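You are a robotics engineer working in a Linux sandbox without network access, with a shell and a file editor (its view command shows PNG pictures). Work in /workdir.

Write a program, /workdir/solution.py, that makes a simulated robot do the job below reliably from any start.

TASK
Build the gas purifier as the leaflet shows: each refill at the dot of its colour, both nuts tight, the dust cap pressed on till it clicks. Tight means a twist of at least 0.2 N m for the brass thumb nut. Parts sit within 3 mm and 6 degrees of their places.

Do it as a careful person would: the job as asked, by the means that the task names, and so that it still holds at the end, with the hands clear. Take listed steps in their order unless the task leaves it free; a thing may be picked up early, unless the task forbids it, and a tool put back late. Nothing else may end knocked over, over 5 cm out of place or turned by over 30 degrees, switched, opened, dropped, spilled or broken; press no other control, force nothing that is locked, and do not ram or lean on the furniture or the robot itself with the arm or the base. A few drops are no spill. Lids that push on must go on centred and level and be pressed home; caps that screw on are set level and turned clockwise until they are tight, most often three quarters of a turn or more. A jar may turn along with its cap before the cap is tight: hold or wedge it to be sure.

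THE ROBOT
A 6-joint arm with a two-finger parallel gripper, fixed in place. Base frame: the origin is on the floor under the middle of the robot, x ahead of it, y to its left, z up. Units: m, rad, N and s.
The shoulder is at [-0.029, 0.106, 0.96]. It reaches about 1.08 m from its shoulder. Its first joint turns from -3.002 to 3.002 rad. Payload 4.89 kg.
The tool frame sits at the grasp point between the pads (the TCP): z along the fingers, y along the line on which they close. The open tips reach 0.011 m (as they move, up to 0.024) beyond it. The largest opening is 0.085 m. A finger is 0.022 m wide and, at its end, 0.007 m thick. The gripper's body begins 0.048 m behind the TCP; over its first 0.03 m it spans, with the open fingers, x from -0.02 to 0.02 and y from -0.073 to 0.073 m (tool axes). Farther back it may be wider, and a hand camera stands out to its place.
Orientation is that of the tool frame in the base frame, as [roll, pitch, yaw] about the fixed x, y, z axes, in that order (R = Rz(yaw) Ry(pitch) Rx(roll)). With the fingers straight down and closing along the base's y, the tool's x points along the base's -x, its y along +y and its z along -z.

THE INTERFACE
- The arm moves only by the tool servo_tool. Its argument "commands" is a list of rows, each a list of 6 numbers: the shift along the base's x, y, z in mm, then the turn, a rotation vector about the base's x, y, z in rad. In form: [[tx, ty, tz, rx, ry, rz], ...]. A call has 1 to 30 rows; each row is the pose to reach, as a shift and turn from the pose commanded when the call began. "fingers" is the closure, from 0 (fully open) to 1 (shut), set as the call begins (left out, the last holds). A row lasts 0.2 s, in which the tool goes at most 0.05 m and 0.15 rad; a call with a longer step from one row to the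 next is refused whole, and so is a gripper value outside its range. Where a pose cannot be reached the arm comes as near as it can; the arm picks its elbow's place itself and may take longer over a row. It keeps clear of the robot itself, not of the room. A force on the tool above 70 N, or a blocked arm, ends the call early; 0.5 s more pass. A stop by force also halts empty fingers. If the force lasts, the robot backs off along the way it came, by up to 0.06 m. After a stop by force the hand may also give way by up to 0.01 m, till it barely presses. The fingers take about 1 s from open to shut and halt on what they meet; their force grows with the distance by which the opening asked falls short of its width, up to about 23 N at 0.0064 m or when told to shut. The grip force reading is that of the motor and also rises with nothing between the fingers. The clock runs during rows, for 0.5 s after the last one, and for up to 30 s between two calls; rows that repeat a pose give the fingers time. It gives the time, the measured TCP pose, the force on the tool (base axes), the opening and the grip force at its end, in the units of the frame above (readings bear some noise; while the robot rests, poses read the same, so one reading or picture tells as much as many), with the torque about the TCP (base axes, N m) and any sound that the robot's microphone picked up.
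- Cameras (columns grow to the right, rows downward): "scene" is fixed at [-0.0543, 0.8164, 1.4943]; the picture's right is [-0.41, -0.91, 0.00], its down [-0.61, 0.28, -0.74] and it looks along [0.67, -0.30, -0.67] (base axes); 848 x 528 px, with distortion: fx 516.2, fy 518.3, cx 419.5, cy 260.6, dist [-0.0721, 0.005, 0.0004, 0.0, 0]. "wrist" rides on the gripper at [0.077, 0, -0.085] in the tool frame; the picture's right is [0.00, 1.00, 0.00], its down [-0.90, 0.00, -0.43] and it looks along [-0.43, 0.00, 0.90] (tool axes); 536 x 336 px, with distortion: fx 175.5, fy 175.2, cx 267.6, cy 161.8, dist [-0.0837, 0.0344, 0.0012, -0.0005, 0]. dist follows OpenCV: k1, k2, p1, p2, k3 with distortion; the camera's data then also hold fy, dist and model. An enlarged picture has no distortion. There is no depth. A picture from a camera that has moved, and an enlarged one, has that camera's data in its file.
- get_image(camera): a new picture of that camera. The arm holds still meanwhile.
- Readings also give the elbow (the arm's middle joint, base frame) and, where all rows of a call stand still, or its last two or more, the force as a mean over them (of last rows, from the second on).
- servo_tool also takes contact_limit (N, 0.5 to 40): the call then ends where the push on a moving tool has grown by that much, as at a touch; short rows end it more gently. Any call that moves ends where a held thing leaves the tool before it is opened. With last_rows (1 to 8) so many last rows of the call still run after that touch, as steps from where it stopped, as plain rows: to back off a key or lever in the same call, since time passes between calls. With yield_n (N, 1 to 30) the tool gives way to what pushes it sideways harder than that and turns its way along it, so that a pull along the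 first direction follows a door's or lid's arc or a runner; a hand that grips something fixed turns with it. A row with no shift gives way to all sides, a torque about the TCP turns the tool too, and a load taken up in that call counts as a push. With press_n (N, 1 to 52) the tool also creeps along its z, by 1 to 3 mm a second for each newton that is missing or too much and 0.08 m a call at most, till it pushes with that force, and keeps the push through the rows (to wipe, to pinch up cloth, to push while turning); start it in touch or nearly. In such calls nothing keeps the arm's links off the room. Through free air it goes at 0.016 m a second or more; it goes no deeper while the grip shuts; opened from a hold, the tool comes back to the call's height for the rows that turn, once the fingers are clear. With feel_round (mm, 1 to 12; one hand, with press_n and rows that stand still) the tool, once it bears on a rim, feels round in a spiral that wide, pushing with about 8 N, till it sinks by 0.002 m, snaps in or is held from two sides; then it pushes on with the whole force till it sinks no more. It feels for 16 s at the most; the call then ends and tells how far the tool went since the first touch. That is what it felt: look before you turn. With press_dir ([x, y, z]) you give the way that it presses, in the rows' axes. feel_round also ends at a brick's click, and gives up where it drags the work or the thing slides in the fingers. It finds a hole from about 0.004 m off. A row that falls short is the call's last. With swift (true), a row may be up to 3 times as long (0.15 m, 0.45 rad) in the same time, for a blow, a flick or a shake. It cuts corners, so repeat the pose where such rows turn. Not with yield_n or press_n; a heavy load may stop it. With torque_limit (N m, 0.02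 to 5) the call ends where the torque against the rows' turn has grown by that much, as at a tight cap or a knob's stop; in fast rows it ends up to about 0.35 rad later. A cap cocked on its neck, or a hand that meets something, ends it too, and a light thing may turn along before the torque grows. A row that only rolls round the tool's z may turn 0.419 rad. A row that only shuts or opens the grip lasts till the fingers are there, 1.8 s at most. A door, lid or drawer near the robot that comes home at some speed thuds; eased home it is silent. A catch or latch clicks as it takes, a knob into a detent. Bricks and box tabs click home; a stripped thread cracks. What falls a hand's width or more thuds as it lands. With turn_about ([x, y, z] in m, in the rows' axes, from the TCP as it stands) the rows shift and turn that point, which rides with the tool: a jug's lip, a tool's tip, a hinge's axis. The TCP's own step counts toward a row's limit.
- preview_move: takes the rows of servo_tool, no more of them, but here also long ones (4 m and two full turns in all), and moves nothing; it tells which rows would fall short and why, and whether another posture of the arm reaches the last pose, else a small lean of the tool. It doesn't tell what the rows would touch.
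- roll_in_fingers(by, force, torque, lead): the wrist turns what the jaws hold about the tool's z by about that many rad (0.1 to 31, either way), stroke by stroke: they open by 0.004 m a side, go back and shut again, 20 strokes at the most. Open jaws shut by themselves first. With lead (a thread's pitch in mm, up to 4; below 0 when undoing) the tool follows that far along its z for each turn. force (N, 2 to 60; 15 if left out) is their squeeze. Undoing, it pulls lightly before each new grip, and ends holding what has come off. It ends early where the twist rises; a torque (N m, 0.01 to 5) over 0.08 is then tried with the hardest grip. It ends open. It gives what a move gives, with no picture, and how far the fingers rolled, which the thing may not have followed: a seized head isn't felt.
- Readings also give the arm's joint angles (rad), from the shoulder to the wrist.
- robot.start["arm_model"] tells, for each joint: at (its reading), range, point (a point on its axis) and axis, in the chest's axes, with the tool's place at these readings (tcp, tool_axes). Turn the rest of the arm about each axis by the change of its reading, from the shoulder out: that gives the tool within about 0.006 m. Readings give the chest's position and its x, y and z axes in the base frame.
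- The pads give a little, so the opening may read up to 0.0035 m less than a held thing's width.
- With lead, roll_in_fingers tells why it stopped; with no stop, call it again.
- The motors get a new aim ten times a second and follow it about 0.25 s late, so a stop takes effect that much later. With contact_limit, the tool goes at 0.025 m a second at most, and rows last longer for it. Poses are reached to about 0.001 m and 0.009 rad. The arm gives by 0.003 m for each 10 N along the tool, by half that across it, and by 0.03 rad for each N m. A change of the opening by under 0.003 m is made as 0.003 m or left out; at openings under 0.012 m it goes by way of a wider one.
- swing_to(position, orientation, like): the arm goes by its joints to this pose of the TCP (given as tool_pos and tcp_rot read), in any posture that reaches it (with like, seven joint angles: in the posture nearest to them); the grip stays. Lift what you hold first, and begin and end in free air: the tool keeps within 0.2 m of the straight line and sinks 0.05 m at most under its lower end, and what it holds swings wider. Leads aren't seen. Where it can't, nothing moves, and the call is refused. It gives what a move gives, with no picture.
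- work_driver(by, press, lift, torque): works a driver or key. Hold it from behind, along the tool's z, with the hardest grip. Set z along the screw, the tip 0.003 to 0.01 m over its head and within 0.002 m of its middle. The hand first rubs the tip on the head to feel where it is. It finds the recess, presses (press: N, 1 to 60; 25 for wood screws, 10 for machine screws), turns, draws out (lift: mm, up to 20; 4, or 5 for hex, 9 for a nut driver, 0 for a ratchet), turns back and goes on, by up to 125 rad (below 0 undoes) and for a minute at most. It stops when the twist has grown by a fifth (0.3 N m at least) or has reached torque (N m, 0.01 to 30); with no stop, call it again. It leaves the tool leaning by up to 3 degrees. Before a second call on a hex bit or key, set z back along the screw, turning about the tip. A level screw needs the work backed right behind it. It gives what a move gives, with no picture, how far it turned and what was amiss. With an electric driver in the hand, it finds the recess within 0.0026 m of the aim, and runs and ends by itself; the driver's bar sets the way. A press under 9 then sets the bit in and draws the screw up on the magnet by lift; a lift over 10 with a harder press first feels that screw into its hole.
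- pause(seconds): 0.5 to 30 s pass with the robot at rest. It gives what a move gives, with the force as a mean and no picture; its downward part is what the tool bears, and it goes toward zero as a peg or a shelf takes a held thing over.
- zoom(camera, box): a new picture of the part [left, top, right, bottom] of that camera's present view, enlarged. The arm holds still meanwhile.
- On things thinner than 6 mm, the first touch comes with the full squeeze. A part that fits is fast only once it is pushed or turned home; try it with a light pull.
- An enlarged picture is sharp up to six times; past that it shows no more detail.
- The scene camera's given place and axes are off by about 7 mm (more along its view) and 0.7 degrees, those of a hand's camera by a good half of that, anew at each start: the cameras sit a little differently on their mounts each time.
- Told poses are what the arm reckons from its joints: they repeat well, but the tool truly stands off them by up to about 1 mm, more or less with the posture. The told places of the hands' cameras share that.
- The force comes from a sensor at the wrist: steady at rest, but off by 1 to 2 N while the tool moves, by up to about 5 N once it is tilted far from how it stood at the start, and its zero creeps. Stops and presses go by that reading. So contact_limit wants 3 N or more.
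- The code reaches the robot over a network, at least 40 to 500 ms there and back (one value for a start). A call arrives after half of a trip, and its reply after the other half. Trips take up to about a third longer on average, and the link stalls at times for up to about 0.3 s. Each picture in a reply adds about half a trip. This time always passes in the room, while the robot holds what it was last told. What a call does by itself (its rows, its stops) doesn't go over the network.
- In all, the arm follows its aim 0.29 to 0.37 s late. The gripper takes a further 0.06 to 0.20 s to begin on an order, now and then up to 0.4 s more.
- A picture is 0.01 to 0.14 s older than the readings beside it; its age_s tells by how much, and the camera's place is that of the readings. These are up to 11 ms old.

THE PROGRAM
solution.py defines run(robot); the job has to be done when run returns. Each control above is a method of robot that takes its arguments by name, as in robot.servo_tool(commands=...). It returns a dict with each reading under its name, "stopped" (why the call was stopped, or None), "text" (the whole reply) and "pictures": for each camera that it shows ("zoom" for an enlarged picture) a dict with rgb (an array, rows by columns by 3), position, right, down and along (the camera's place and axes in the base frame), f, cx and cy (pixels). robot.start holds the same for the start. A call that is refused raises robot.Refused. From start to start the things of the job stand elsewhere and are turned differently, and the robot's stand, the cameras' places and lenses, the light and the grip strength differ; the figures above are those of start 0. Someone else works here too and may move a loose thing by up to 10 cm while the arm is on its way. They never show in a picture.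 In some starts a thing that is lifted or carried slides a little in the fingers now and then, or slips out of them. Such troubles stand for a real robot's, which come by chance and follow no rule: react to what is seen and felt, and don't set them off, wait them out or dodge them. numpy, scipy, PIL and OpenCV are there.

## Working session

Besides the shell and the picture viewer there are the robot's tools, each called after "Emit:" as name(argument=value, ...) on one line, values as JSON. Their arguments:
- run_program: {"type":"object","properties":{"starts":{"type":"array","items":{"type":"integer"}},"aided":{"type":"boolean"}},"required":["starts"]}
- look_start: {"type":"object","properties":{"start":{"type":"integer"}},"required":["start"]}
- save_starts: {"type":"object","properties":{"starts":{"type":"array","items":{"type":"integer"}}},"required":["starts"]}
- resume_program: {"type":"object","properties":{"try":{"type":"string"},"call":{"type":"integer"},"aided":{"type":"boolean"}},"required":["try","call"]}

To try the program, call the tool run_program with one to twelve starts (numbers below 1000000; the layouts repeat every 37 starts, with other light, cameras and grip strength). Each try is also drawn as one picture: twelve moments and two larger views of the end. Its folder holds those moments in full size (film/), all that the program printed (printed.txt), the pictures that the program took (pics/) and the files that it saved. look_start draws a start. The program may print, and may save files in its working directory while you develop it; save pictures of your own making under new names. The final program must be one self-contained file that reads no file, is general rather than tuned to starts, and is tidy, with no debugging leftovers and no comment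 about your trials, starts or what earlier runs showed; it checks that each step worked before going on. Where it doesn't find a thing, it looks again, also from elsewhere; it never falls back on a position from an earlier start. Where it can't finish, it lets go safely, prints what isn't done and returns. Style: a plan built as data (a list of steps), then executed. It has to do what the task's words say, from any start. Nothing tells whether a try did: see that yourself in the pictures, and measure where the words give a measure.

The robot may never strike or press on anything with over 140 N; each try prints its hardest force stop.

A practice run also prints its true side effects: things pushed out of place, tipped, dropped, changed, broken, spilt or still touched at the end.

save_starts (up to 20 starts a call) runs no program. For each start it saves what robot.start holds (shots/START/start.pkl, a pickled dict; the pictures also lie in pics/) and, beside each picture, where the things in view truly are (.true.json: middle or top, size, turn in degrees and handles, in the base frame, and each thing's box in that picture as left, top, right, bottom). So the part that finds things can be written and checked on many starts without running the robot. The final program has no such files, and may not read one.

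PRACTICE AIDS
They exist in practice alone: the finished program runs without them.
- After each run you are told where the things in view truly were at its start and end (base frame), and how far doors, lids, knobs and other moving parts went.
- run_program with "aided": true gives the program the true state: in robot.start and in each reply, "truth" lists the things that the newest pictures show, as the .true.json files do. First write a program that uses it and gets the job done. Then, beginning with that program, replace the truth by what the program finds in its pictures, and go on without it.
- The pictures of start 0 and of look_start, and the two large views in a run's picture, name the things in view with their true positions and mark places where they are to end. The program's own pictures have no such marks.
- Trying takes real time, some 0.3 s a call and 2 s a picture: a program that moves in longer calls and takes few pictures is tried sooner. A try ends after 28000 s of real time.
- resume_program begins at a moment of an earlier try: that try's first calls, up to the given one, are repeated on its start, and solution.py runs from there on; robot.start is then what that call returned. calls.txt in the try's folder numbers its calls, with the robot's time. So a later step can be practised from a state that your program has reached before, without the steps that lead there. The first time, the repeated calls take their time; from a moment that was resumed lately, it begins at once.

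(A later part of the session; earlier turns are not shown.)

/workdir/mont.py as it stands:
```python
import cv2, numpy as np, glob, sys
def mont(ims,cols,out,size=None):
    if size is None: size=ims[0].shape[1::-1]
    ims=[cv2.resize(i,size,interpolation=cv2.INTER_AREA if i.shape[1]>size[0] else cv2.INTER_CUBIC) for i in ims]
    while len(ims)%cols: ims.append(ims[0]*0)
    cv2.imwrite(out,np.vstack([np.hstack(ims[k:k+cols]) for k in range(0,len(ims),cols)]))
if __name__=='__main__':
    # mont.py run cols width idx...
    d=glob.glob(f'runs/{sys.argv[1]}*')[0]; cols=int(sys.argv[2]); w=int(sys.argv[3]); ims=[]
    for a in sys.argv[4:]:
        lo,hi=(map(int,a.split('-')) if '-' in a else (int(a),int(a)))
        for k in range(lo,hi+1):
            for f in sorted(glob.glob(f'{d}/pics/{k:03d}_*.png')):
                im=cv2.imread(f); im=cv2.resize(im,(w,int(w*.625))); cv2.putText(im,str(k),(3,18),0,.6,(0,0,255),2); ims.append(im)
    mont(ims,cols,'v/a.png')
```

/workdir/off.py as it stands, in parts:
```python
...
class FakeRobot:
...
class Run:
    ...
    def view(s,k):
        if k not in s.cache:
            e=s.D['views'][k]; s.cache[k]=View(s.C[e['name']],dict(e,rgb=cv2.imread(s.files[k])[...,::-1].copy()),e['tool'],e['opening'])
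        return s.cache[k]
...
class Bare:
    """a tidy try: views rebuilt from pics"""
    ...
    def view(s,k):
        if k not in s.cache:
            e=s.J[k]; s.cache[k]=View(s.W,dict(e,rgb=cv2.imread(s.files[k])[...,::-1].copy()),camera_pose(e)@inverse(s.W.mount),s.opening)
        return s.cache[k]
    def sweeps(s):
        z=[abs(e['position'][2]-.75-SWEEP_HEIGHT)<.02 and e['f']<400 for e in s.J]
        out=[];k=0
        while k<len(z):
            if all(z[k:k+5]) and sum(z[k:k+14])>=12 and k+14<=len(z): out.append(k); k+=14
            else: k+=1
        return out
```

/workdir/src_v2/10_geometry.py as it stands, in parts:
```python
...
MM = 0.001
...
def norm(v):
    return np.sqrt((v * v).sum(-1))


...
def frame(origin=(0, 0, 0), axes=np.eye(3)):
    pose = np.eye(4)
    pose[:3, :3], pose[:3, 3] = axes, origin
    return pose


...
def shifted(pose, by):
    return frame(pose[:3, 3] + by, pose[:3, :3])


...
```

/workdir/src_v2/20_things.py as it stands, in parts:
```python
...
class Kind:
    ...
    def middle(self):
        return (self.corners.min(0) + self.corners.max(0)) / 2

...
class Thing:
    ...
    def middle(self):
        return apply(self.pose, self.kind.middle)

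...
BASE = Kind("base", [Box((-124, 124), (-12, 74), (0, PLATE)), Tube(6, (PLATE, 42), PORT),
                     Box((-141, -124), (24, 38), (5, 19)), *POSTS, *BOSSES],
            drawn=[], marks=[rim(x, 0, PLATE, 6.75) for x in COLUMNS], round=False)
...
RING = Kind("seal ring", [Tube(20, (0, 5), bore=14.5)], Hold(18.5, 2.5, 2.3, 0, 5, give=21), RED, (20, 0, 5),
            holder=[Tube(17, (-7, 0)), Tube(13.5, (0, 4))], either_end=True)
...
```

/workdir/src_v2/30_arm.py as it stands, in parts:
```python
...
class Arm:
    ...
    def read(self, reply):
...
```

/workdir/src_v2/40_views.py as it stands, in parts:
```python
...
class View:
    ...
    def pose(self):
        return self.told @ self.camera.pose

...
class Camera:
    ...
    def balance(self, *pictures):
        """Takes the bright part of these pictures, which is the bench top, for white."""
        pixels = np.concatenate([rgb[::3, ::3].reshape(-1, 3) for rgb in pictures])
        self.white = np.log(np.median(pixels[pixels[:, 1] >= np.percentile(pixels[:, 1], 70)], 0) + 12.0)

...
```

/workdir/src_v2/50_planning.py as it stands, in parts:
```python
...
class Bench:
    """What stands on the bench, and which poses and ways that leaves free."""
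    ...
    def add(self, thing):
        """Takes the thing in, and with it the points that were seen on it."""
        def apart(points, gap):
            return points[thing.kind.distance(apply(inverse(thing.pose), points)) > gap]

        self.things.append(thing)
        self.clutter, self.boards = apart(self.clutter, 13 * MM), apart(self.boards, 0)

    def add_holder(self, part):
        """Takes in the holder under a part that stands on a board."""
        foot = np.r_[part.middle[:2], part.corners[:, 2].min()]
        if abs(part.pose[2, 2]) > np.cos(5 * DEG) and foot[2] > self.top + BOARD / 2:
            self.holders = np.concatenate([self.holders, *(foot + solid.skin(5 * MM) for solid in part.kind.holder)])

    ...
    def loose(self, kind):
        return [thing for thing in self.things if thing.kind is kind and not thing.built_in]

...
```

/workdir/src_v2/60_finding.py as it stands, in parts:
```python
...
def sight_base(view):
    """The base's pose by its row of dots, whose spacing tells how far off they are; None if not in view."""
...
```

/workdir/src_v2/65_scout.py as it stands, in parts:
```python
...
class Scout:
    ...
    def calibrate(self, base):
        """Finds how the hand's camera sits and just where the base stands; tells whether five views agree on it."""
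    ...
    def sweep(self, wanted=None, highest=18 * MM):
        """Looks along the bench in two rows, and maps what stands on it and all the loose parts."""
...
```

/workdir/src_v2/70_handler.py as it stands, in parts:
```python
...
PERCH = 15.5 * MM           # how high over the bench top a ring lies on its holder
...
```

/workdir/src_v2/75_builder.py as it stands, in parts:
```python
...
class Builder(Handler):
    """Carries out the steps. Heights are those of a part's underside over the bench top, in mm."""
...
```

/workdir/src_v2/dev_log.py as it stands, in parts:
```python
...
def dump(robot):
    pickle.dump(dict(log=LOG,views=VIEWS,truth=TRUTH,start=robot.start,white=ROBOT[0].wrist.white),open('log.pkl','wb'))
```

View /workdir/runs/059_start108/film.png

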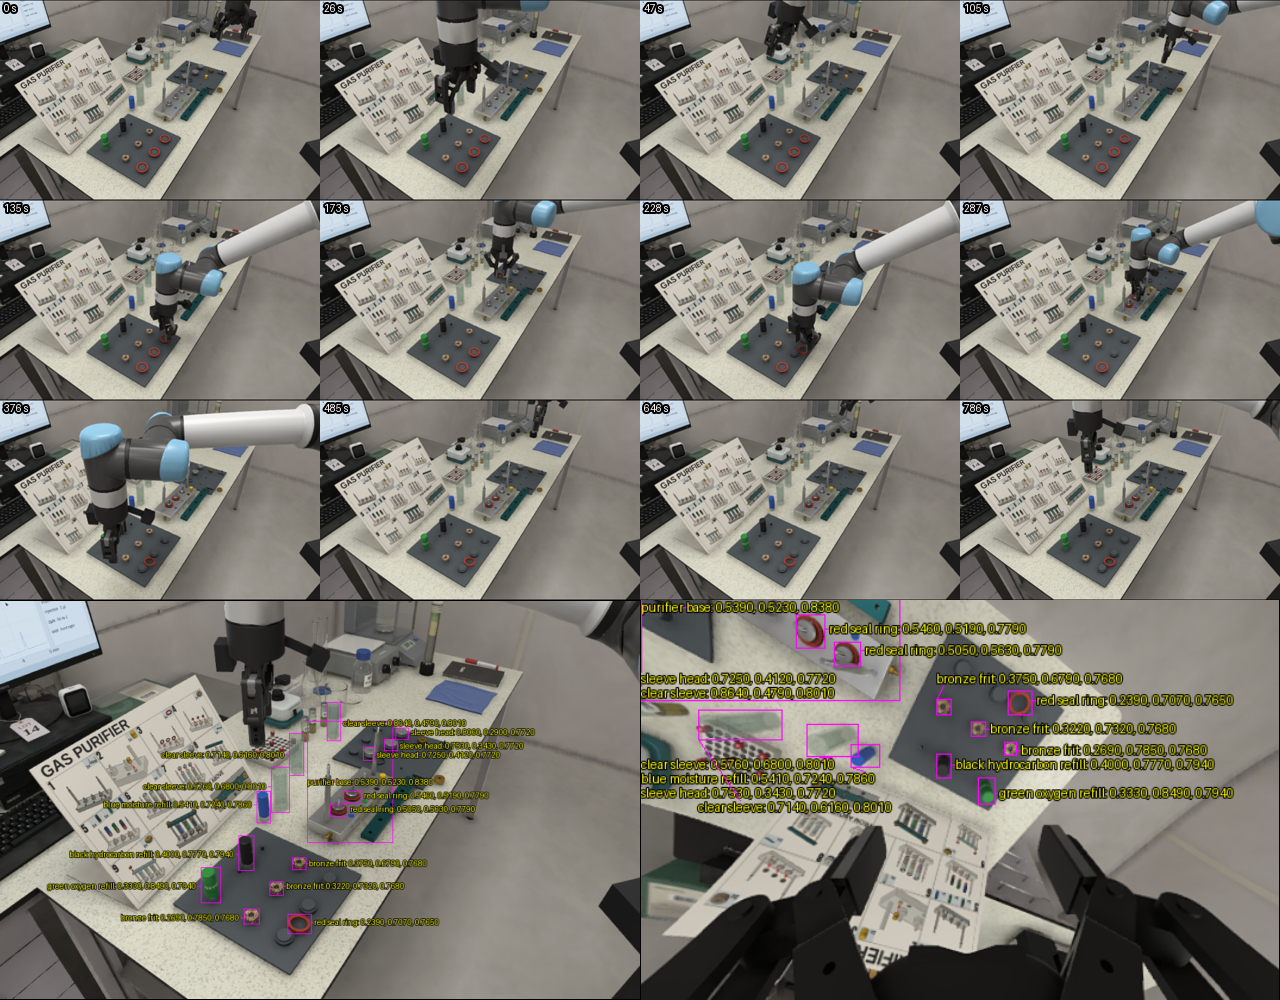

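```bash
cd /workdir && cat src/50_planning.py
```

```text
# ---------------------------------------------------------------------------------------------
# Choosing grips and ways
# ---------------------------------------------------------------------------------------------

FIELD_CORNER, FIELD_CELL = np.array([-87, -105, -222]) * MM, 3 * MM
PLAY = 5 * MM               # between each open finger and the part
AMPLE = 16 * MM             # more room than this is no better
FALL = 8 * MM               # a flat part may be let go so high, where the fingers reach below it
CARRY_HEIGHT = 0.19         # above the bench top


@lru_cache(None)
def hand_field(opening_mm):
    points = FIELD_CORNER + FIELD_CELL * np.moveaxis(np.indices((74, 71, 94)), 0, -1)
    return np.min([solid.distance(points) for solid in hand_solids(opening_mm)], 0).astype(np.float32)


def hand_distance(opening, points):
    """The distance of points in the tool frame from the hand; exact up to 0.03 m."""
    cells = (points.reshape(-1, 3) - FIELD_CORNER) / FIELD_CELL
    field_ = hand_field(2 * round(opening / MM / 2))
    return ndimage.map_coordinates(field_, cells.T, order=1, mode="nearest").reshape(points.shape[:-1])


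def open_width(kind):
    return (kind.hold.width + kind.hold.give) * MM + 2 * PLAY


def top_grip(kind, tilt=0, higher=0, along=0):
    """The tool's pose in the part's frame, coming from its top; in degrees and mm."""
    hold = kind.hold
    axes = turn(tilt * DEG * Y) @ axes_from(X, -Z)
    pinch = np.array([along, 0, hold.pinch + higher]) * MM
    return frame(pinch - (fingertip(hold.width * MM) - hold.bite * MM) * axes[:, 2], axes)


def side_grip(kind, tilt, pinch, bite):
    """The tool's pose in the part's frame, with the pads' leading corners past its axis by the bite."""
    axes = turn(tilt * DEG * Y) @ axes_from(X, -Z)
    inward = np.sign(axes[0, 2]) * X
    corner = np.array([11 * MM * np.sign(np.round(axes[:, 0] @ inward, 3)), 0, fingertip(kind.hold.width * MM)])
    return frame(pinch * Z + bite * inward - axes @ corner, axes)


def top_grips(kind):
    """Grips from the part's top, each with its cost."""
    if not kind.round:
        return [(top_grip(kind, 0, higher, along), higher + abs(along) / 8)
                for higher in (0, 2.5, 4.5, 6.5) for along in (0, 15, -15, 30, -30)]
    return [(top_grip(kind, tilt, higher * kind.hold.bite), (tilt / 12) ** 2 + 7 * higher)
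            for tilt in range(-kind.hold.tilt, kind.hold.tilt + 1, 5) for higher in (0, 0.6)]


def side_grips(kind, tilts):
    """Grips across the part's side, each with its cost; the first tilt is the best."""
    deepest, length = min(kind.hold.width / 2 - 2.5, 12) * MM, (kind.body[2] - kind.body[1]) * MM
    return [(side_grip(kind, side * tilt, kind.centre[2] + along * length, share * deepest),
             abs(tilt - tilts[0]) / 15 + 4 * abs(along) + 4 * (1 - share))
            for tilt in tilts for side in (-1, 1) for along in (0, 0.2, -0.2) for share in (1, 0.55)]


def diagonal_grips(kind):
    """Grips across a bar from its top edge to the far bottom one, for when it lies rolled; each with its cost."""
    return [(turned(top_grip(kind, along=along), turn(roll * DEG * X), kind.middle), abs(roll) / 4 + abs(along) / 8)
            for roll in (15, -15, 22, -22) for along in (0, 15, -15, 30, -30)]


def slant_grips(kind, tilts):
    """Grips in which the pads cover enough of a short part, each with its cost; the first tilt is the best."""
    spine, tip, found = np.linspace(*kind.body[1:], 11)[:, None] * MM * Z, fingertip(kind.hold.width * MM), []
    for tilt, side, aside, bite in product(tilts, (-1, 1), (0, 4, -4, 8, -8), (0, 2, 4, 7)):
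        axes = turn(side * tilt * DEG * Y) @ axes_from(X, -Z)
        grip = frame(kind.centre - axes @ (aside * MM * X + (tip - bite * MM) * Z), axes)
        local = apply(inverse(grip), spine)
        covered = np.mean((np.abs(local[:, 0]) < 10 * MM) & (local[:, 2] < tip - 1.5 * MM))
        if covered > 0.4:
            found.append((grip, abs(tilt - tilts[0]) / 15 + 6 * (1 - covered) + abs(aside) / 8 + (7 - bite) / 7))
    return found


def spins(kind, pose):
    """The poses that look the same as this one."""
    ends = [pose]
    if kind.either_end:
        ends.append(pose @ frame(kind.height * Z, turn(np.pi * X)))
    if not kind.round:
        return [end @ frame(axes=turn(angle * Z)) for end in ends for angle in (0, np.pi)]
    steep = abs(pose[2, 2]) > 0.85
    first = 0 if steep else bearing(pose[2, :3])
    angles = range(0, 360, 10) if steep else [side + roll for side in (0, 180) for roll in (0, 12, -12, 24, -24)]
    return [end @ frame(axes=turn((first + angle * DEG) * Z)) for end in ends for angle in angles]


def takes(part):
    """The poses from which grips are reckoned. A leaning ring counts as flat, and is taken where it is level."""
    if part.kind is not RING:
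        return spins(part.kind, part.pose)
    flat = frame(np.r_[part.middle[:2], part.corners[:, 2].min()])
    return [pose for pose in spins(RING, flat) if part.upright and abs(pose[:3, 1] @ part.pose[:3, 2]) < 0.13]


@dataclass
class Carry:
    """One grip on a part, from where it is taken to where it is let go."""
    taken: np.ndarray
    grip: np.ndarray
    left: np.ndarray


class Bench:
    """What stands on the bench, and which poses and ways that leaves free."""

    def __init__(self, linkage, top):
        self.linkage, self.top = linkage, top
        self.things = []
        self.failed = []        # the tool's poses in grips that have failed
        self.clutter = self.boards = self.holders = self.bare = np.zeros((0, 3))

    def add(self, thing):
        """Takes the thing in, and with it the points that were seen on it."""
        def apart(points, gap):
            return points[thing.kind.distance(apply(inverse(thing.pose), points)) > gap]

        self.things.append(thing)
        self.clutter, self.boards = apart(self.clutter, 13 * MM), apart(self.boards, 0)

    def add_holder(self, part):
        """Takes in the holder under a part that stands on a board."""
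        foot = np.r_[part.middle[:2], part.corners[:, 2].min()]
        if abs(part.pose[2, 2]) > np.cos(5 * DEG) and foot[2] > self.top + BOARD / 2:
            self.holders = np.concatenate([self.holders, *(foot + solid.skin(5 * MM) for solid in part.kind.holder)])

    def forget(self, thing):
        self.things = [other for other in self.things if other is not thing]

    def obstacles(self, but=None):
        skins = [apply(thing.pose, thing.kind.skin) for thing in self.things if thing is not but]
        return KDTree(np.concatenate([self.clutter, self.boards, self.holders, *skins]))

    def loose(self, kind):
        return [thing for thing in self.things if thing.kind is kind and not thing.built_in]

    def put_first(self, part):
        self.things.sort(key=lambda thing: thing is not part)

    def put_last(self, part):
        self.things.sort(key=lambda thing: thing is part)

    def free_places(self, part, tilt=0):
        """Poses of the part, tilted so far, on a few roomy bare spots within easy reach and away from the edge."""
        kind, obstacles, spots, found = part.kind, self.obstacles(part), self.bare, []
        sides = ConvexHull(spots[:, :2]).equations

        def inland(points):
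            return -(points[:, :2] @ sides[:, :2].T + sides[:, 2]).max(1)

        gaps = KDTree(obstacles.data[obstacles.data[:, 2] > self.top + 1.5 * BOARD, :2]).query(spots[:, :2])[0]
        costs = (np.maximum(0.1 - gaps, 0) + 0.08 * norm(spots - part.middle) + np.maximum(0.06 - inland(spots), 0) / 2
                 + np.maximum(np.abs(norm((spots - self.linkage.root)[:, :2]) - 0.65) - 0.15, 0))
        for spot in spots[np.argsort(costs)]:
            if len(found) < 5 and all(norm(spot - other) > 0.07 for other in found):
                found.append(spot)
        yaws = range(-60, 61, 20) if tilt else range(0, 360, 20)        # a lying part's top points to the robot
        fall = FALL if kind.short or not kind.round else 0
        rows = np.array([(*spot[:2], fall, bearing(self.linkage.root - spot) + yaw * DEG, tilt * DEG)
                         for spot in found for yaw in yaws])
        poses = [frame(centre - axes @ kind.centre, axes) for centre, axes in zip(*resting_poses(kind, rows, self.top))]
        poses = [pose for pose in poses if inland(apply(pose, kind.corners)).min() > -30 * MM
                 and obstacles.query(apply(pose, kind.skin), distance_upper_bound=6 * MM)[0].min() == np.inf]
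        return [same for pose in poses for same in spins(kind, pose)] if tilt else poses

    def way_round(self, part):
        """A carry that stands the part upright on a bare spot or, failing that, lays it down there."""
        kind, across = part.kind, slant_grips if part.kind.short else side_grips
        if kind is RING or not kind.round:
            grips = top_grips(kind) + ([] if kind.round else diagonal_grips(kind))
            return self.best_carry(part, grips, self.free_places(part))
        return (self.best_carry(part, top_grips(kind) + across(kind, (45, 35, 55, 25, 62)), self.free_places(part))
                or self.best_carry(part, across(kind, (90, 75, 105, 60, 120, 45, 135)), self.free_places(part, 90)))

    def best_shove(self, part):
        """The shut hand's pose behind a short part, and the push that takes the part to a level and roomy spot."""
        kind, obstacles, skin = part.kind, self.obstacles(part), apply(part.pose, part.kind.skin)
        radius, low, best, limit = (kind.body[0] + 3) * MM, skin[:, 2].min(), None, np.inf
        plan = KDTree(obstacles.data[:, :2])
        for angle, length in product(range(0, 360, 15), (0.02, 0.035, 0.055)):
            way = heading(angle * DEG)
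            if not part.upright and abs(way @ unit(part.pose[:3, 2] * [1, 1, 0])) < 0.7:     # it would roll
                continue
            ahead = part.middle + (length + radius * (not part.upright)) * way
            beneath = obstacles.data[plan.query_ball_point(ahead[:2], radius), 2]
            floor = beneath.max(initial=self.top - 1 * MM) + 1 * MM
            filled = min(len(beneath) * (5 * MM) ** 2 / (np.pi * radius ** 2), 1)
            if floor > low + 3 * MM:
                continue
            room = max(self.room(frame(np.r_[ahead[:2], floor + 1 * MM], turn(yaw * DEG * Z)) @ top_grip(kind),
                                 open_width(kind), obstacles) for yaw in range(0, 360, 30))
            if room < 3 * MM:
                continue
            depth = skin @ way - (skin @ way).min()
            tips = part.middle + ((skin @ way).min() - part.middle @ way - 16 * MM) * way
            tips[2] = skin[depth < 6 * MM, 2].mean() - 1 * MM + fingertip(0)
            for yaw in 90, -90, 0, 180:
                tool, stroke = frame(tips, axes_from(heading((angle + yaw) * DEG), -Z)), (length + 7 * MM) * way
                cost = 10 * (1 - room / AMPLE) ** 2 + 80 * filled * (1 - filled) + 60 * length + (yaw % 180 == 0)
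                for share in 0, 0.5, 1:
                    if cost < limit:
                        cost += self.strain(shifted(tool, share * stroke), 0, obstacles, 0.12) / 3
                if cost < limit:
                    best, limit = (tool, stroke), cost
        log("shove", limit)
        return best

    def room(self, tool, opening, obstacles, beneath=0.3 * MM):
        """The room that hand and arm have in this pose; what lies farther beneath the hand is no matter."""
        hand, posture = apply(tool, hand_corners(round(opening / MM))), self.linkage.solve(tool)
        low, high = hand.min(0) - [AMPLE, AMPLE, beneath], hand.max(0) + AMPLE
        if low[2] < self.top or not posture:
            return -1.0
        near = obstacles.data[obstacles.data[:, 2] > low[2]]
        near = near[((near > low) & (near < high)).all(1)]
        arm = obstacles.query(posture[2], distance_upper_bound=LINK_RADIUS + AMPLE)[0]
        return min(hand_distance(opening, apply(inverse(tool), near)).min(initial=AMPLE),
                   np.minimum(arm, posture[2][:, 2] - self.top).min() - LINK_RADIUS)

    def strain(self, tool, opening, obstacles, rise, limit=np.inf):
        """How cramped it is to come to this pose and to leave it, along the fingers and upward."""
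        ups = np.linspace(0, rise, int(rise / (22 * MM)) + 2)[:0:-1]
        way = [tool @ frame(-back * MM * Z) for back in (0, 15, 33, 52)]
        way += [shifted(start, up * Z) for start in [tool] + way[-1:] * int(tool[2, 2] > -0.99) for up in ups]
        worst = 0
        for pose in way:
            room = self.room(pose, opening, obstacles)
            worst = max(worst, 10 * (1 - room / AMPLE) ** 2)
            if room < 1.5 * MM or worst >= limit:
                return np.inf
        return worst

    def easiest(self, part, poses, grip, obstacles, limit=np.inf, liking=lambda tool: 0):
        """Of these poses of the part in that grip, the least awkward and its cost, if that is under the limit."""
        options = [(0.1 * posture[1] ** 2 + 30 * tool[2, 1] ** 2 + liking(tool), pose) for pose in poses
                   if (tool := pose @ grip)[2, 2] < -0.45 and (posture := self.linkage.solve(tool))
                   and abs(posture[1]) < self.linkage.roll_limit - 0.2]
        best = None, np.inf
        for cost, pose in sorted(options, key=lambda pair: pair[0]):
            if cost < limit:
                rise = self.top + CARRY_HEIGHT - apply(pose, part.kind.corners)[:, 2].min()
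                cost += self.strain(pose @ grip, open_width(part.kind), obstacles, rise, limit - cost)
            if cost < limit:
                best, limit = (pose, cost), cost
        return best

    def failures(self, point):
        """The grips that have failed about that point."""
        return [tool for tool in self.failed if norm((tool[:3, 3] - point)[:2]) < 25 * MM]

    def wariness(self, tool):
        """The cost of a grip that is much like one that has failed."""
        return sum(6 * (tool[:3, 1] @ other[:3, 1]) ** 8 for other in self.failures(tool[:3, 3]))

    def best_carry(self, part, grips, places, liking=lambda tool: 0):
        """The least awkward of the grips with which the part can be taken and left at one of the places."""
        obstacles, best, limit = self.obstacles(part), None, np.inf
        for grip, cost in sorted(grips, key=lambda pair: pair[1]):
            if cost >= limit:
                break
            if hand_distance(open_width(part.kind), apply(inverse(grip), part.kind.skin)).min() < 2 * MM:
                continue
            taken, taking = self.easiest(part, takes(part), grip, obstacles, limit - cost, self.wariness)
            if taken is not None:
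                left, leaving = self.easiest(part, places, grip, obstacles, limit - cost - taking, liking)
                if left is not None:
                    best, limit = Carry(taken, grip, left), cost + taking + leaving
                    best.cost = limit
        return best

    def route(self, start, end, opening, load=None, grip=None):
        """Waypoints up, across and down, as low as leaves room; the load rides in the grip."""
        obstacles = self.obstacles(load)

        def lifted(tool, height):
            points = apply(tool, hand_corners(round(opening / MM)))
            if load:
                points = np.concatenate([points, apply(tool @ inverse(grip), load.kind.corners)])
            return shifted(tool, max(self.top + height - points[:, 2].min(), 0) * Z)

        def room(tool):
            gaps = load.kind.distance(apply(grip @ inverse(tool), obstacles.data)) if load else [1]
            return min(self.room(tool, opening, obstacles, 10 * MM), np.min(gaps))

        tight = [(0, None)]
        for height in CARRY_HEIGHT + np.array([0, 0.04, 0.08, 0.13, -0.04]):
            a, b = lifted(start, height), lifted(end, height)
            middle = self.linkage.blend(a, b)[0](0.5)
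            outward = unit((middle[:3, 3] - self.linkage.root) * [1, 1, 0])
            for way in [a, b], *([a, shifted(middle, by * outward), b] for by in (-0.08, -0.18, 0.12)):
                tight.append((min(map(room, self.linkage.rows(way, 25 * MM, 0.2))), way))
                if tight[-1][0] > 10 * MM:
                    return way + [end]
        way = max(tight, key=lambda pair: pair[0])[1]
        if way is None:
            raise Trouble("there is no free way for the arm")
        return way + [end]
```

```bash
cd /workdir && cat src/75_builder.py; cat off.py; sed -n 195,420p runs/059_start108/calls.txt | cut -c1-150 | grep -n "" | sed -n '1,5p'
```

```text
# ---------------------------------------------------------------------------------------------
# Building the parts in
# ---------------------------------------------------------------------------------------------

ATTEMPTS = 7
SEATED = 2.5                # mm that a part may stand over its seat
TWISTS = (0.28,) * 5 + (0.25,) * 2 + (0.23,) * 2        # N m on a nut; less, once the pads have slid on it for long
PITCH = 1.0                 # mm, of the studs' thread


@dataclass(frozen=True)
class Step:
    """A part, its seat on the base in mm, and the way in which it goes on."""
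    title: str
    kind: Kind
    seat: tuple
    entry: float            # the height at which it first meets what it goes on
    action: object


class Builder(Handler):
    """Carries out the steps. Heights are those of a part's underside over the bench top, in mm."""

    def __init__(self, robot):
        super().__init__(robot)
        self.seat = None        # the held part's pose on the base

    def carry_out(self, step):
        doubts = 0
        for _ in range(ATTEMPTS):
            try:
                if not self.built_in(step):
                    self.fetch(step, doubts)
                    self.bring(step)
                return step.action(self, step)
            except (Trouble, self.robot.Refused) as trouble:
                print(f"{step.title}: {trouble}")
                log("TROUBLE", trouble)
                doubts = max(doubts + 1, 2 * self.empty_hand())
        raise Trouble(f"{ATTEMPTS} attempts have failed")

    def built_in(self, step):
        """The part that is on the step's seat, or None."""
        seat = apply(self.base.pose, np.array(step.seat) * MM + step.kind.middle)
        return next((thing for thing in self.bench.things
                     if thing.kind is step.kind and thing.built_in and norm(thing.middle - seat) < 25 * MM), None)

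    def seats(self, step):
        """The poses in which the part may be let go."""
        height = step.entry if step.kind is RING else step.seat[2]
        return spins(step.kind, self.base.pose @ frame(np.array([*step.seat[:2], height]) * MM))

    def blindness(self, tool):
        """The cost of a hand whose camera stands away from the base's dots."""
        return 1.5 * (1 + tool[:3, 0] @ self.base.pose[:3, 1])

    def fetch(self, step, doubts):
        """Takes a part up in a grip with which it can go on; one that lies badly is first moved till it lies well."""
        for _ in range(7):
            part, doubts = self.locate(step.kind, doubts), 0
            if self.on_holder(part):
                remedies = self.unseat, self.make_room
            elif len(self.bench.failures(part.middle)) > 1 and self.shove(part):
                continue
            elif carry := self.bench.best_carry(part, top_grips(part.kind), self.seats(step), self.blindness):
                log("carry", carry.cost, round(np.arcsin(carry.grip[0, 2]) / DEG), round(bearing((inverse(self.base.pose) @ carry.left @ carry.grip)[:3, 0]) / DEG))
                self.seat = inverse(self.base.pose) @ carry.left
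                return self.pick(part, carry)
            else:
                remedies = self.restage, self.shove, self.make_room
            if not any(remedy(part) for remedy in remedies):
                break
        self.bench.put_last(part)
        raise Trouble(f"there is no room to grip the {part.kind.name}")

    def hand_at(self, height):
        """The tool's pose with the held part over its seat."""
        return self.base.pose @ shifted(self.seat, (height * MM - self.seat[2, 3]) * Z) @ self.grip

    def height(self):
        return (inverse(self.base.pose) @ self.arm.tool @ inverse(self.grip))[2, 3] / MM

    def bring(self, step):
        """Carries the part high over its seat, and turns the hand as the base now needs it."""
        high = max(CARRY_HEIGHT / MM, step.entry + 30)
        before = shifted(self.hand_at(high), -(40 if step.kind.round else 100) * MM * self.base.pose[:3, 1])
        self.travel(before if self.arm.linkage.solve(shifted(before, 20 * MM * Z)) else self.hand_at(high))
        self.follow_base()
        self.measure_load()
        seat, _ = self.bench.easiest(self.load, self.seats(step), self.grip, self.bench.obstacles(self.load),
                                     liking=self.blindness)
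        if seat is None:
            raise Trouble("there is no room for the hand at the seat")
        self.seat = inverse(self.base.pose) @ seat
        self.travel(self.hand_at(high))

    def line_up(self, step, height):
        """Holds the part at that height and right over its seat, by a close look at both."""
        kind = step.kind
        for again in False, True:
            if again:
                self.bring(step)
            self.go(self.hand_at(height + 8), shift=25 * MM, contact_limit=8)
            self.measure_load()
            if kind is BAR or self.see_base():      # the bar hides the dots
                break
        foot = kind.corners[kind.corners[:, 2] < MM]
        for _ in range(5):
            self.go(self.hand_at(height), shift=4 * MM)
            miss = apply((self.hand_at(height) - self.arm.tool) @ inverse(self.grip), foot)
            log("miss", norm(miss[:, :2]).max() / MM, np.ptp(miss[:, 2]) / MM)
            if norm(miss[:, :2]).max() < (0.8 if kind.round else 0.5) * MM:
                break
        log("lined", (inverse(self.base.pose @ frame(self.seat[:3, 3])) @ self.arm.tool @ inverse(self.grip))[:3, 3] / MM)

    def lower(self, height):
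        """Lowers the part toward that height till it bears on something; returns how far over it it has stayed."""
        self.touch_down(shifted(self.arm.tool, (height - 4 - self.height()) * MM * Z))
        log("lower", (inverse(self.base.pose @ frame(self.seat[:3, 3])) @ self.arm.tool @ inverse(self.grip))[:3, 3] / MM, self.arm.force, self.arm.torque)
        return self.height() - height

    def insert(self, step, height):
        """Lowers the part onto what it goes on, down to that height; where it meets a rim, it feels for the hole."""
        for _ in range(3):
            self.line_up(step, step.entry + 3)
            if self.lower(height) < SEATED:
                return
            self.arm.press(8, feel_round=2.5)
            log("feel", self.arm.reply["text"].split("chest axes")[1][50:])
            if self.lower(height) < SEATED:
                return
        if self.height() > step.entry - 4:
            raise Trouble(f"the {step.kind.name} does not go on")

    def leave(self):
        """Lets the part go on its seat."""
        part = self.let_go()
        part.pose, part.built_in = self.base.pose @ self.seat, True

    def feel_top(self, part, tool):
        """How far the part stands over its seat, as the fingertips feel its top from that pose."""
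        self.go(shifted(tool, 20 * MM * Z), opening=part.kind.hold.gap * MM, rest=3)
        self.touch_down(shifted(tool, -7.5 * MM * Z), 4, 4 * MM)
        log("top", (self.arm.tool[2, 3] - tool[2, 3]) / MM, self.arm.force)
        return (self.arm.tool[2, 3] - tool[2, 3]) / MM

    def tamp(self, part, force=8):
        """Feels whether the part sits on its seat, and pushes it down where it stands proud."""
        kind, here = part.kind, self.arm.tool
        gap = kind.hold.gap * MM
        tool = frame(apply(part.pose, kind.hold.top * MM * Z) - fingertip(gap) * here[:3, 2], here[:3, :3])
        tool = shifted(tool, min(11 * MM, kind.hold.width * MM / 2) * np.tan(angle_between(-Z, here[:3, 2])) * Z)
        proud = self.feel_top(part, tool)
        for circling in 1, 2:
            if proud > SEATED:
                self.arm.press(force, 10, circling * MM)
                proud = self.feel_top(part, tool)
        self.go(shifted(tool, 30 * MM * Z))
        if not -2 * SEATED < proud < SEATED:
            part.pose, part.built_in = shifted(part.pose, max(proud, 0) * MM / 2 * Z), False
            raise Trouble(f"the top of the {kind.name} is {proud:+.0f} mm off")

    def lay_on(self, step):
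        """Sets the held part on its seat, and feels that it is down."""
        if self.load:
            self.insert(step, step.seat[2])
            self.leave()
        self.tamp(self.built_in(step))

    def press_on(self, step):
        """Presses the cap on till it clicks: in the fingers first, then with their tips."""
        clicks = self.arm.clicks
        if self.load:
            self.insert(step, step.entry - 2)
            for force, options in (14, {}), (19, {}), (19, {"feel_round": 2}):
                if self.arm.clicks == clicks:
                    self.arm.press(force, **options)
                    log("press", self.height(), self.arm.force)
            if self.arm.clicks == clicks and self.height() > step.entry - 4:
                raise Trouble("the dust cap does not go on")
            self.leave()
        if self.arm.clicks == clicks:
            self.tamp(self.built_in(step), 26)

    def see_ring(self, ring, seat):
        """Takes up how the ring lies on the boss, cocked or level; tells whether it is seated."""
        self.see_base()
        seat = self.base.pose @ seat
        view, middle = self.wrist.shoot(padded(apply(seat, RING.corners), 18 * MM)), apply(seat, RING.middle)

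        def attempt(tilt, high, up):
            cocked = turned(seat, turn(tilt * cross(high, Z)), middle)
            seen = Thing(RING, shifted(cocked, up * Z - 9 * MM * np.sin(tilt) * high))
            spread = ((3 * MM, 3 * MM, 1 * MM, 0.1, 0.1, 0) if tilt else
                      (0.5 * MM, 0.5 * MM, 2 * MM, 0.1, 0.1, 0) if up else (0.5 * MM,) * 3 + (0.02, 0.02, 0))
            shares = [fit([view], [seen], [Freedom(seen, spread, seen.middle)], (3 if up else 1.5) * MM, [self.base])
                      for _ in range(2)]
            return shares[-1] + rate(seen, [view]) + 0.03 * (not up), seen.pose

        tries = [attempt(0, X, up * MM) for up in (0, 5, 10)]
        tries += [attempt(22 * DEG, heading(angle * DEG), 7.5 * MM) for angle in range(0, 360, 45)]
        sureness, pose = max(tries, key=lambda pair: pair[0])
        log("ring", sureness, (apply(inverse(seat) @ pose, RING.middle) - RING.middle) / MM, angle_between(Z, pose[:3, 2]) / DEG, bearing(-(inverse(view.tool) @ pose)[:3, 2]) / DEG, view=view, things=[Thing(RING, pose)])
        if sureness < 0.9:
            raise Trouble("the seal ring has not landed on its boss")
        ring.pose = pose
        return sureness > 1.55 and pose[2, 2] > np.cos(4 * DEG) and ring.middle[2] < middle[2] + 2 * MM

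    def settle(self, ring, seat):
        """Draws a cocked ring to the middle of its boss, and pushes it down."""
        seat, obstacles = self.base.pose @ seat, self.bench.obstacles(ring)
        off = (ring.middle - seat[:3, 3]) * [1, 1, 0]

        def cost(option):
            tool, aside = option
            return (self.blindness(tool) + angle_between(tool[:3, 0], self.arm.tool[:3, 0]) / 2 - norm(aside) / MM
                    + sum(self.bench.strain(pose, open_width(RING), obstacles, 0.16)
                          for pose in (tool, shifted(tool, aside))))

        tool, aside = min(((pose @ top_grip(RING), off * min(1, most * MM / norm(off)))
                           for pose in spins(RING, seat)[:36] for most in (7, 3, 0)), key=cost)
        if cost((tool, aside)) == np.inf:
            raise Trouble("there is no room for the hand at the seal ring")
        log("settle", bearing((inverse(seat) @ tool)[:3, 0]) / DEG, [self.bench.room(shifted(tool, by), open_width(RING), obstacles) / MM for by in (0 * off, aside)])
        self.travel(shifted(tool, aside + 30 * MM * Z), open_width(RING))
        self.touch_down(shifted(tool, aside), 4, 5 * MM)
        self.arm.set_fingers(37.5 * MM)
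        log("hoop", self.arm.opening / MM, self.arm.reply["grasp_force"], (self.arm.tool - tool)[:3, 3] / MM)
        inward = (tool - self.arm.tool)[:3, 3] * [1, 1, 0] + 0.7 * MM * unit(off)
        self.arm.move(shifted(self.arm.tool, inward), shift=2 * MM, contact_limit=3)
        log("drawn", (self.arm.tool - tool)[:3, 3] / MM, self.arm.force)
        self.arm.set_fingers(46 * MM)
        tool = shifted(tool, (fingertip(26 * MM) - fingertip(RING.hold.width * MM) - 0.2 * MM) * Z)
        self.arm.move(shifted(tool, 30 * MM * Z))
        for gap, height in (22, BOSS_TOP - PLATE - 0.5), (30, 5):
            self.arm.set_fingers(gap * MM)
            self.arm.move(shifted(tool, (height - 3) * MM * Z), shift=4 * MM, contact_limit=6)
            log("tamp", gap, (self.arm.tool - tool)[2, 3] / MM - height, self.arm.force)
            for force in 6, 8:
                if self.arm.tool[2, 3] > tool[2, 3] + (height + 0.5) * MM:
                    self.arm.press(force, 8, 1 * MM)
                    log("tamp2", gap, (self.arm.tool - tool)[2, 3] / MM - height, self.arm.force)
            self.arm.move(shifted(tool, 22 * MM * Z))
        self.arm.move(shifted(tool, 50 * MM * Z), opening=open_width(RING))

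    def drop_on(self, step):
        """Drops a ring round the spigot, and settles it on the boss till it is seen to lie flat."""
        self.line_up(step, step.entry)
        ring, seat = self.let_go(), frame(np.array(step.seat) * MM)
        for _ in range(7):
            if self.see_ring(ring, seat):
                ring.pose, ring.built_in = self.base.pose @ seat, True
                return
            self.settle(ring, seat)
        raise Trouble("the seal ring does not go down round its boss")

    def see_nut(self, nut):
        """Takes up where the nut is on its stud; returns its height over its seat, or None if it is not there."""
        view, tries = self.wrist.shoot(padded(nut.corners, 15 * MM)), []
        for up in range(0, 20, 4):
            seen = Thing(NUT, shifted(self.base.pose @ self.seat, up * MM * Z))
            freedom = Freedom(seen, (1 * MM, 1 * MM, 3 * MM, 0, 0, 0), seen.middle)
            tries.append((fit([view], [seen], [freedom], 3 * MM), seen.pose))
        share, pose = max(tries, key=lambda pair: pair[0])
        log("nut", share, (inverse(self.base.pose) @ pose)[:3, 3] / MM, (inverse(self.base.pose) @ self.arm.tool)[:3, 3] / MM, view=view, things=[Thing(NUT, pose)])
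        if share < 0.55:
            return None
        nut.pose = pose
        return (pose - self.base.pose @ self.seat)[2, 3] / MM

    def come_to_nut(self, nut):
        """Brings the open fingers over the nut on its stud, and makes sure that it is there."""
        grip = top_grip(NUT)
        for _ in range(2):
            seat, _ = self.bench.easiest(nut, spins(NUT, self.base.pose @ self.seat), grip,
                                         self.bench.obstacles(nut), liking=self.blindness)
            if seat is None:
                raise Trouble("there is no room for the hand at the thumb nut")
            self.travel(shifted(seat @ grip, 35 * MM * Z), open_width(NUT))
            if self.see_nut(nut) is not None:
                return
            self.follow_base()
        nut.built_in = False
        raise Trouble("the thumb nut is not on its stud")

    def screw_on(self, step):
        """Sets a nut on its stud, unless one is there, and turns it till it is down on the bar and tight."""
        if self.load:
            self.insert(step, step.entry - 6)
            self.leave()
        nut, self.seat = self.built_in(step), frame(np.array(step.seat) * MM)
        self.come_to_nut(nut)
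        for twist in TWISTS:
            place = np.r_[nut.pose[:2, 3], (self.base.pose @ self.seat @ top_grip(NUT))[2, 3]]
            self.touch_down(frame(place, axes_from(self.arm.tool[:3, 0], -Z)), 6, 5 * MM)
            tight = "twist" in (self.arm.read(self.robot.roll_in_fingers(by=31, lead=PITCH, torque=twist)) or "")
            log("roll", self.arm.reply["stopped"], self.arm.reply["text"].split("chest axes")[1][50:], self.arm.torque, self.arm.opening / MM)
            self.arm.set_fingers(open_width(NUT))
            proud = self.see_nut(nut)
            if proud is None:
                raise Trouble("the thumb nut is out of sight")
            if tight and proud < SEATED + 1:
                return self.back_off()
            if tight:       # it binds on the way down
                self.arm.read(self.robot.roll_in_fingers(by=-4))
        raise Trouble("the thumb nut does not come tight")

    def withdraw(self):
        """Leaves the hand empty and well clear of everything."""
        if self.load:
            self.empty_hand()
        with suppress(self.robot.Refused):
            self.arm.move(shifted(self.arm.tool, 0.08 * Z))
import glob,pickle,sys,time,json
for f in sorted(glob.glob('/workdir/src/[1-8]*.py')): exec(compile(open(f).read(),f,'exec'))
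from mont import mont
log=lambda *a,**k:None
class FakeRobot:
    def __init__(s,start): s.start=start
class Run:
    def __init__(s,d):
        d=glob.glob(f'/workdir/runs/{d}')[0] if not d.startswith('/') else d
        s.d=d; s.n=int(d.split('start')[1]); s.D=D=pickle.load(open(d+'/log.pkl','rb')); s.arm=Arm(FakeRobot(D['start']))
        s.C={k:Camera(s.arm,k) for k in ('wrist','scene')}; s.W=s.C['wrist']; s.files=sorted(glob.glob(d+'/pics/*_zoom.png'),key=lambda f:int(f.split('/')[-1].split('_')[0])); s.log=D['log']; s.cache={}; s.files=s.files[len(s.files)-len(D['views']):]
        for e in s.log:
            if e['tag']=='cal': s.W.pose=e['cam']; s.base=Thing(BASE,e['things'][0][1])
        first=[e for e in s.log if e['tag']=='first']
        if first: s.W.balance(s.view(first[0]['view']).rgb)
        if 'white' in D: s.W.white=D['white']
    def view(s,k):
        if k not in s.cache:
            e=s.D['views'][k]; s.cache[k]=View(s.C[e['name']],dict(e,rgb=cv2.imread(s.files[k])[...,::-1].copy()),e['tool'],e['opening'])
        return s.cache[k]
    def views(s,*tags): return [s.view(e['view']) for e in s.log if e['tag'] in tags]
    @property
    def truth(s):
        J=json.load(open(glob.glob(f'/workdir/shots/{s.n%37}/**/*scene.true.json',recursive=True)[0])); return J if isinstance(J,list) else J['things']
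    @property
    def zone(s):
        c=s.base.middle; c[2]=s.base.pose[2,3]; out=unit((c-s.arm.linkage.root)*[1,1,0]); return frame(c,axes_from(np.cross(out,Z),Z))
def kind_of(name): return next(k for k in globals().values() if isinstance(k,Kind) and k.name==name) if 'refill' not in name else next(k for k in REFILLS if k.name==name)
def draw(view,things,k=1,others=()):
    im=cv2.resize(view.rgb[...,::-1],None,fx=k,fy=k,interpolation=cv2.INTER_CUBIC).copy()
    for t in things:
        p,_=open_edges(view,t,others)
        for u in view.project(apply(t.pose,p)): cv2.circle(im,tuple(np.rint((u+.5)*k-.5).astype(int).tolist()),0 if k<2 else 1,(255,0,255),-1)
    return im
class Old(Run):
    def __init__(s,d):
        s.d=d; s.n=int(d.split('start')[1]); D=pickle.load(open(d+'/log.pkl','rb')); s.arm=Arm(FakeRobot(pickle.load(open(f'shots/{s.n}/start.pkl','rb'))))
        s.C={k:Camera(s.arm,k) for k in ('wrist','scene')}; s.W=s.C['wrist']; s.files=sorted(glob.glob(d+'/pics/*_zoom.png')); s.cache={}
        s.D=dict(views=D['log']); s.log=[dict(tag={'survey':'near'}.get(e['tag'],e['tag']),view=k) for k,e in enumerate(D['log'])]
        s.W.pose,_,bp=pickle.load(open('v/cal.pkl','rb'))[d.replace('/workdir/','')]; s.base=Thing(BASE,shifted(bp,-.001*Z)); s.W.balance(*[v.rgb for v in s.views('near')])
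OLD=sorted(glob.glob('runs/00[78]_*'),key=lambda d:int(d.split('start')[1]))
def runs(*pats):
    for p in pats:
        for d in (OLD if p=='old' else sorted(glob.glob('/workdir/runs/'+p))):
            R=Old(d) if '/007_' in d or '/008_' in d else Run(d)
            R.W.balance(*[v.rgb for v in R.views('near','far')]); yield R
def patch(view,things,size=.12,px=240,others=()):
    c=view.project(things[0].middle); k=px/(size*view.scale(things[0].middle)); A=np.array([[k,0,px/2-k*c[0]],[0,k,px/2-k*c[1]]])
    im=cv2.warpAffine(view.rgb[...,::-1],A,(px,px),flags=cv2.INTER_CUBIC)
    for t in things:
        p,_=open_edges(view,t,others)
        for u in view.project(apply(t.pose,p)): cv2.circle(im,tuple(np.rint((u-c)*k+px/2).astype(int).tolist()),0,(255,0,255),-1)
    return im
def load_ck(run,k):
    import base64
    g=globals(); 
    if 'restore' not in g:
        g.setdefault('log',lambda *a,**k:None); exec(open('/workdir/src/dev_ckpt.py').read(),g)
    f=glob.glob(f'/workdir/runs/{run}/ck{k:02d}_*')[0]
    class R0: Refused=Exception
    return restore(R0(),base64.b64encode(open(f,'rb').read()))[0]
class Bare:
    """a tidy try: views rebuilt from pics"""
    def __init__(s,d,opening=85*MM):
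        s.d=d=glob.glob(f'/workdir/runs/{d}')[0]; s.n=int(d.split('start')[1])
        st=pickle.load(open(f'/workdir/shots/{s.n}/start.pkl','rb')); s.arm=Arm(FakeRobot(st)); s.W=Camera(s.arm,'wrist'); s.start=st
        s.files=sorted(glob.glob(d+'/pics/*_zoom.png'),key=lambda f:int(f.split('/')[-1].split('_')[0])); s.calls=[int(f.split('/')[-1].split('_')[0]) for f in s.files]
        s.J=[json.load(open(f[:-3]+'json')) for f in s.files]; s.cache={}; s.opening=opening
    def view(s,k):
        if k not in s.cache:
            e=s.J[k]; s.cache[k]=View(s.W,dict(e,rgb=cv2.imread(s.files[k])[...,::-1].copy()),camera_pose(e)@inverse(s.W.mount),s.opening)
        return s.cache[k]
    def sweeps(s):
        z=[abs(e['position'][2]-.75-SWEEP_HEIGHT)<.02 and e['f']<400 for e in s.J]
        out=[];k=0
        while k<len(z):
            if all(z[k:k+5]) and sum(z[k:k+14])>=12 and k+14<=len(z): out.append(k); k+=14
            else: k+=1
        return out
1:195 332.0 s zoom
2:196 333.8 s servo_tool
3:197 333.9 s zoom
4:198 346.4 s servo_tool
5:199 346.5 s zoom
```

Emit:
save_starts(starts=[106,108,109])

```text
shots/106: start.pkl, pics/000_scene.true.json, pics/000_wrist.true.json
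shots/108: start.pkl, pics/000_scene.true.json, pics/000_wrist.true.json
shots/109: start.pkl, pics/000_scene.true.json, pics/000_wrist.true.json
```

```bash
cd /workdir && cat > v/rep.py <<'EOF'
exec(open('/workdir/off.py').read())
def log(*a,view=None,things=None,only=True):
    if only and a[0] not in('near','far','round','calview'): print(*[np.round(x,2) if isinstance(x,(float,np.ndarray)) else x for x in a])
class Rep:
    def __init__(s,pat):
        s.R=R=Bare(pat); s.S=S=Builder(FakeRobot(R.start)); R.W=S.wrist; s.k=0
        S.go=S.rise_to=S.travel=lambda *a,**k:None
        S.wrist.shoot=S.wrist.crop=lambda *a,**k:s.next()
        sw=R.sweeps(); s.k=sw[0]-6
        v=s.R.view(s.k); S.wrist.balance(v.rgb)
        assert S.calibrate(Thing(BASE,sight_base(v),built_in=True))
        S.bench=Bench(S.arm.linkage,S.base.pose[2,3]-MM); S.bench.add(S.base)
        zone=S.zone(np.r_[S.base.middle[:2],S.bench.top]); S.tracks=cycle([zone])
    def next(s):
        s.k+=1; return s.R.view(s.k-1)
    def at(s,call): s.k=next(i for i,c in enumerate(s.R.calls) if c>=call)
EOF
cat > v/t.py <<'EOF'
exec(open('/workdir/v/rep.py').read())
P=Rep('059_start108'); S=P.S; R=P.R
print(R.calls); print([R.calls[k] for k in R.sweeps()])
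S.sweep()
pickle.dump(0,open('/tmp/x','wb'))
B=S.bench
print('top',B.top)
B.things=[t for t in B.things if t.kind is not RING or norm(t.middle[:2]-[.219,.735])<.02]
for xy in ((.272,.682),(.325,.629)): B.add_holder(Thing(RING,frame(np.r_[xy,B.top+PERCH])))
ring=B.loose(RING)[0]; B.add_holder(ring)
print(ring.middle,RING.holder,RING.hold)
ring.pose=shifted(ring.pose,np.array([.239,.707,.765])-ring.middle)
for k in range(len(R.calls)):
    if 225<R.calls[k]<330: print(k,R.calls[k],np.round(R.J[k]['position'],3),round(R.J[k]['f']))
EOF
timeout 200 python3 v/t.py; sed -n 225,300p runs/059_start108/calls.txt | tr '\n' ';'
```

```text
first True
cal 1.0 751.33 [-2.41  3.46  6.52] [3.01 5.36 6.33]
[1, 4, 6, 9, 11, 14, 16, 20, 22, 25, 27, 29, 32, 34, 36, 39, 41, 43, 45, 48, 50, 53, 55, 57, 60, 67, 68, 73, 74, 82, 85, 87, 90, 101, 103, 106, 108, 117, 120, 125, 126, 128, 131, 133, 135, 146, 149, 151, 154, 165, 167, 169, 171, 179, 183, 187, 188, 203, 204, 207, 209, 211, 213, 224, 226, 228, 231, 241, 243, 245, 250, 252, 254, 256, 258, 260, 266, 268, 270, 272, 274, 276, 278, 280, 282, 285, 287, 289, 291, 293, 296, 298, 300, 305, 307, 309, 312, 314, 316, 318, 320, 322, 324, 326, 328, 330, 332, 335, 337, 339, 344, 346, 348, 350, 353, 355, 357, 359, 361, 363, 365, 367, 369, 371, 374, 376, 378, 383, 385, 387, 389, 391, 393, 395, 398, 400, 402, 404, 406, 408, 410, 413, 415, 417, 422, 424, 426, 428, 430, 432, 434, 436, 439, 441, 443, 445, 447, 449, 452, 454, 456]
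[20, 266, 305, 344, 383, 422]
spot clamp bar [(np.float64(1.7), array([510., 431., 760.]), 3)]
spot seal ring [(np.float64(1.93), array([219., 734., 770.]), 0), (np.float64(1.91), array([325., 628., 769.]), 0), (np.float64(1.91), array([272., 681., 769.]), 0)]
spot dust cap [(np.float64(1.59), array([706., 296., 767.]), 0)]
spot thumb nut [(np.float64(1.86), array([586., 272., 758.]), 0), (np.float64(1.82), array([759., 243., 765.]), 0)]
spot frit [(np.float64(1.78), array([268., 784., 770.]), 0), (np.float64(1.76), array([321., 731., 770.]), 0), (np.float64(1.75), array([374., 678., 769.]), 0)]
spot blue refill [(np.float64(1.62), array([541., 723., 787.]), 0)]
spot green refill [(np.float64(1.65), array([332., 848., 795.]), 0)]
spot black refill [(np.float64(1.36), array([399., 776., 795.]), 0)]
spot sleeve head [(np.float64(1.61), array([805., 289., 773.]), 0), (np.float64(1.6), array([752., 342., 774.]), 0), (np.float64(1.56), array([724., 411., 774.]), 0)]
spot sleeve [(np.float64(1.14), array([575., 679., 804.]), 0), (np.float64(1.06), array([864., 477., 804.]), 0), (np.float64(1.0), array([713., 615., 802.]), 0)]
top 0.7503313427828585
[0.21912121 0.73397068 0.7698015 ] [<__main__.Tube object at 0x7f312e2c9b20>, <__main__.Tube object at 0x7f312d996750>] Hold(width=18.5, pinch=2.5, bite=2.3, tilt=0, top=5, gap=13, give=21)
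64 226 [0.185 0.534 1.05 ] 1010
65 228 [0.112 0.706 1.051] 894
66 231 [0.263 0.634 0.894] 898
67 241 [0.354 0.673 1.051] 891
68 243 [0.208 0.555 1.052] 1012
69 245 [0.142 0.729 1.051] 892
70 250 [0.126 0.713 1.052] 315
71 252 [0.195 0.542 1.051] 358
72 254 [0.338 0.66  1.051] 315
73 256 [0.339 0.66  1.052] 876
74 258 [0.196 0.54  1.05 ] 1012
75 260 [0.126 0.715 1.052] 865
76 266 [0.134 0.675 1.172] 273
77 268 [0.281 0.54  1.171] 273
78 270 [0.43  0.405 1.171] 273
79 272 [0.576 0.27  1.172] 273
80 274 [0.724 0.136 1.171] 273
81 276 [0.822 0.183 1.172] 298
82 278 [0.741 0.256 1.171] 298
83 280 [0.659 0.331 1.172] 298
84 282 [0.579 0.405 1.171] 298
85 285 [0.496 0.478 1.171] 298
86 287 [0.416 0.553 1.172] 298
87 289 [0.335 0.627 1.171] 298
88 291 [0.253 0.702 1.171] 298
89 293 [0.172 0.775 1.171] 298
90 296 [0.126 0.714 1.053] 865
91 298 [0.196 0.541 1.051] 1012
92 300 [0.339 0.659 1.051] 862
93 305 [0.08  0.638 1.171] 273
94 307 [0.239 0.515 1.171] 273
95 309 [0.397 0.394 1.17 ] 273
96 312 [0.556 0.273 1.172] 273
97 314 [0.716 0.151 1.172] 273
98 316 [0.808 0.206 1.171] 298
99 318 [0.721 0.273 1.171] 298
100 320 [0.633 0.339 1.172] 298
101 322 [0.546 0.407 1.171] 298
102 324 [0.458 0.473 1.172] 298
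103 326 [0.371 0.541 1.172] 298
104 328 [0.284 0.607 1.172] 298
225 386.7 s zoom;226 388.5 s servo_tool;227 388.6 s zoom;228 400.0 s servo_tool;229 401.6 s servo_tool;230 403.9 s servo_tool;231 405.0 s servo_tool;232 405.1 s zoom;233 407.2 s servo_tool;234 407.3 s zoom;235 409.2 s servo_tool;236 409.3 s zoom;237 411.3 s servo_tool;238 411.4 s zoom;239 413.5 s servo_tool;240 413.6 s zoom;241 415.1 s servo_tool;242 415.2 s zoom;243 417.0 s servo_tool;244 417.1 s zoom;245 418.6 s servo_tool;246 418.7 s zoom;247 420.3 s servo_tool;248 420.4 s zoom;249 422.0 s servo_tool;250 422.1 s zoom;251 423.6 s servo_tool;252 423.7 s zoom;253 425.3 s servo_tool;254 425.4 s zoom;255 426.9 s servo_tool;256 427.1 s zoom;257 428.6 s servo_tool;258 428.7 s zoom;259 460.7 s servo_tool;260 460.8 s zoom;261 462.6 s servo_tool;262 462.7 s zoom;263 464.5 s servo_tool;264 464.6 s zoom;265 474.1 s servo_tool;266 475.6 s servo_tool;267 478.1 s servo_tool;268 479.2 s servo_tool;269 479.3 s zoom;270 481.3 s servo_tool;271 481.4 s zoom;272 483.3 s servo_tool;273 483.5 s zoom;274 485.4 s servo_tool;275 485.5 s zoom;276 487.6 s servo_tool;277 487.8 s zoom;278 489.3 s servo_tool;279 489.4 s zoom;280 491.0 s servo_tool;281 491.1 s zoom;282 492.6 s servo_tool;283 492.7 s zoom;284 494.3 s servo_tool;285 494.4 s zoom;286 495.9 s servo_tool;287 496.0 s zoom;288 497.6 s servo_tool;289 497.7 s zoom;290 499.3 s servo_tool;291 499.4 s zoom;292 500.9 s servo_tool;293 501.0 s zoom;294 502.6 s servo_tool;295 502.7 s zoom;296 534.5 s servo_tool;297 534.6 s zoom;298 536.4 s servo_tool;299 536.5 s zoom;300 538.4 s servo_tool;
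```

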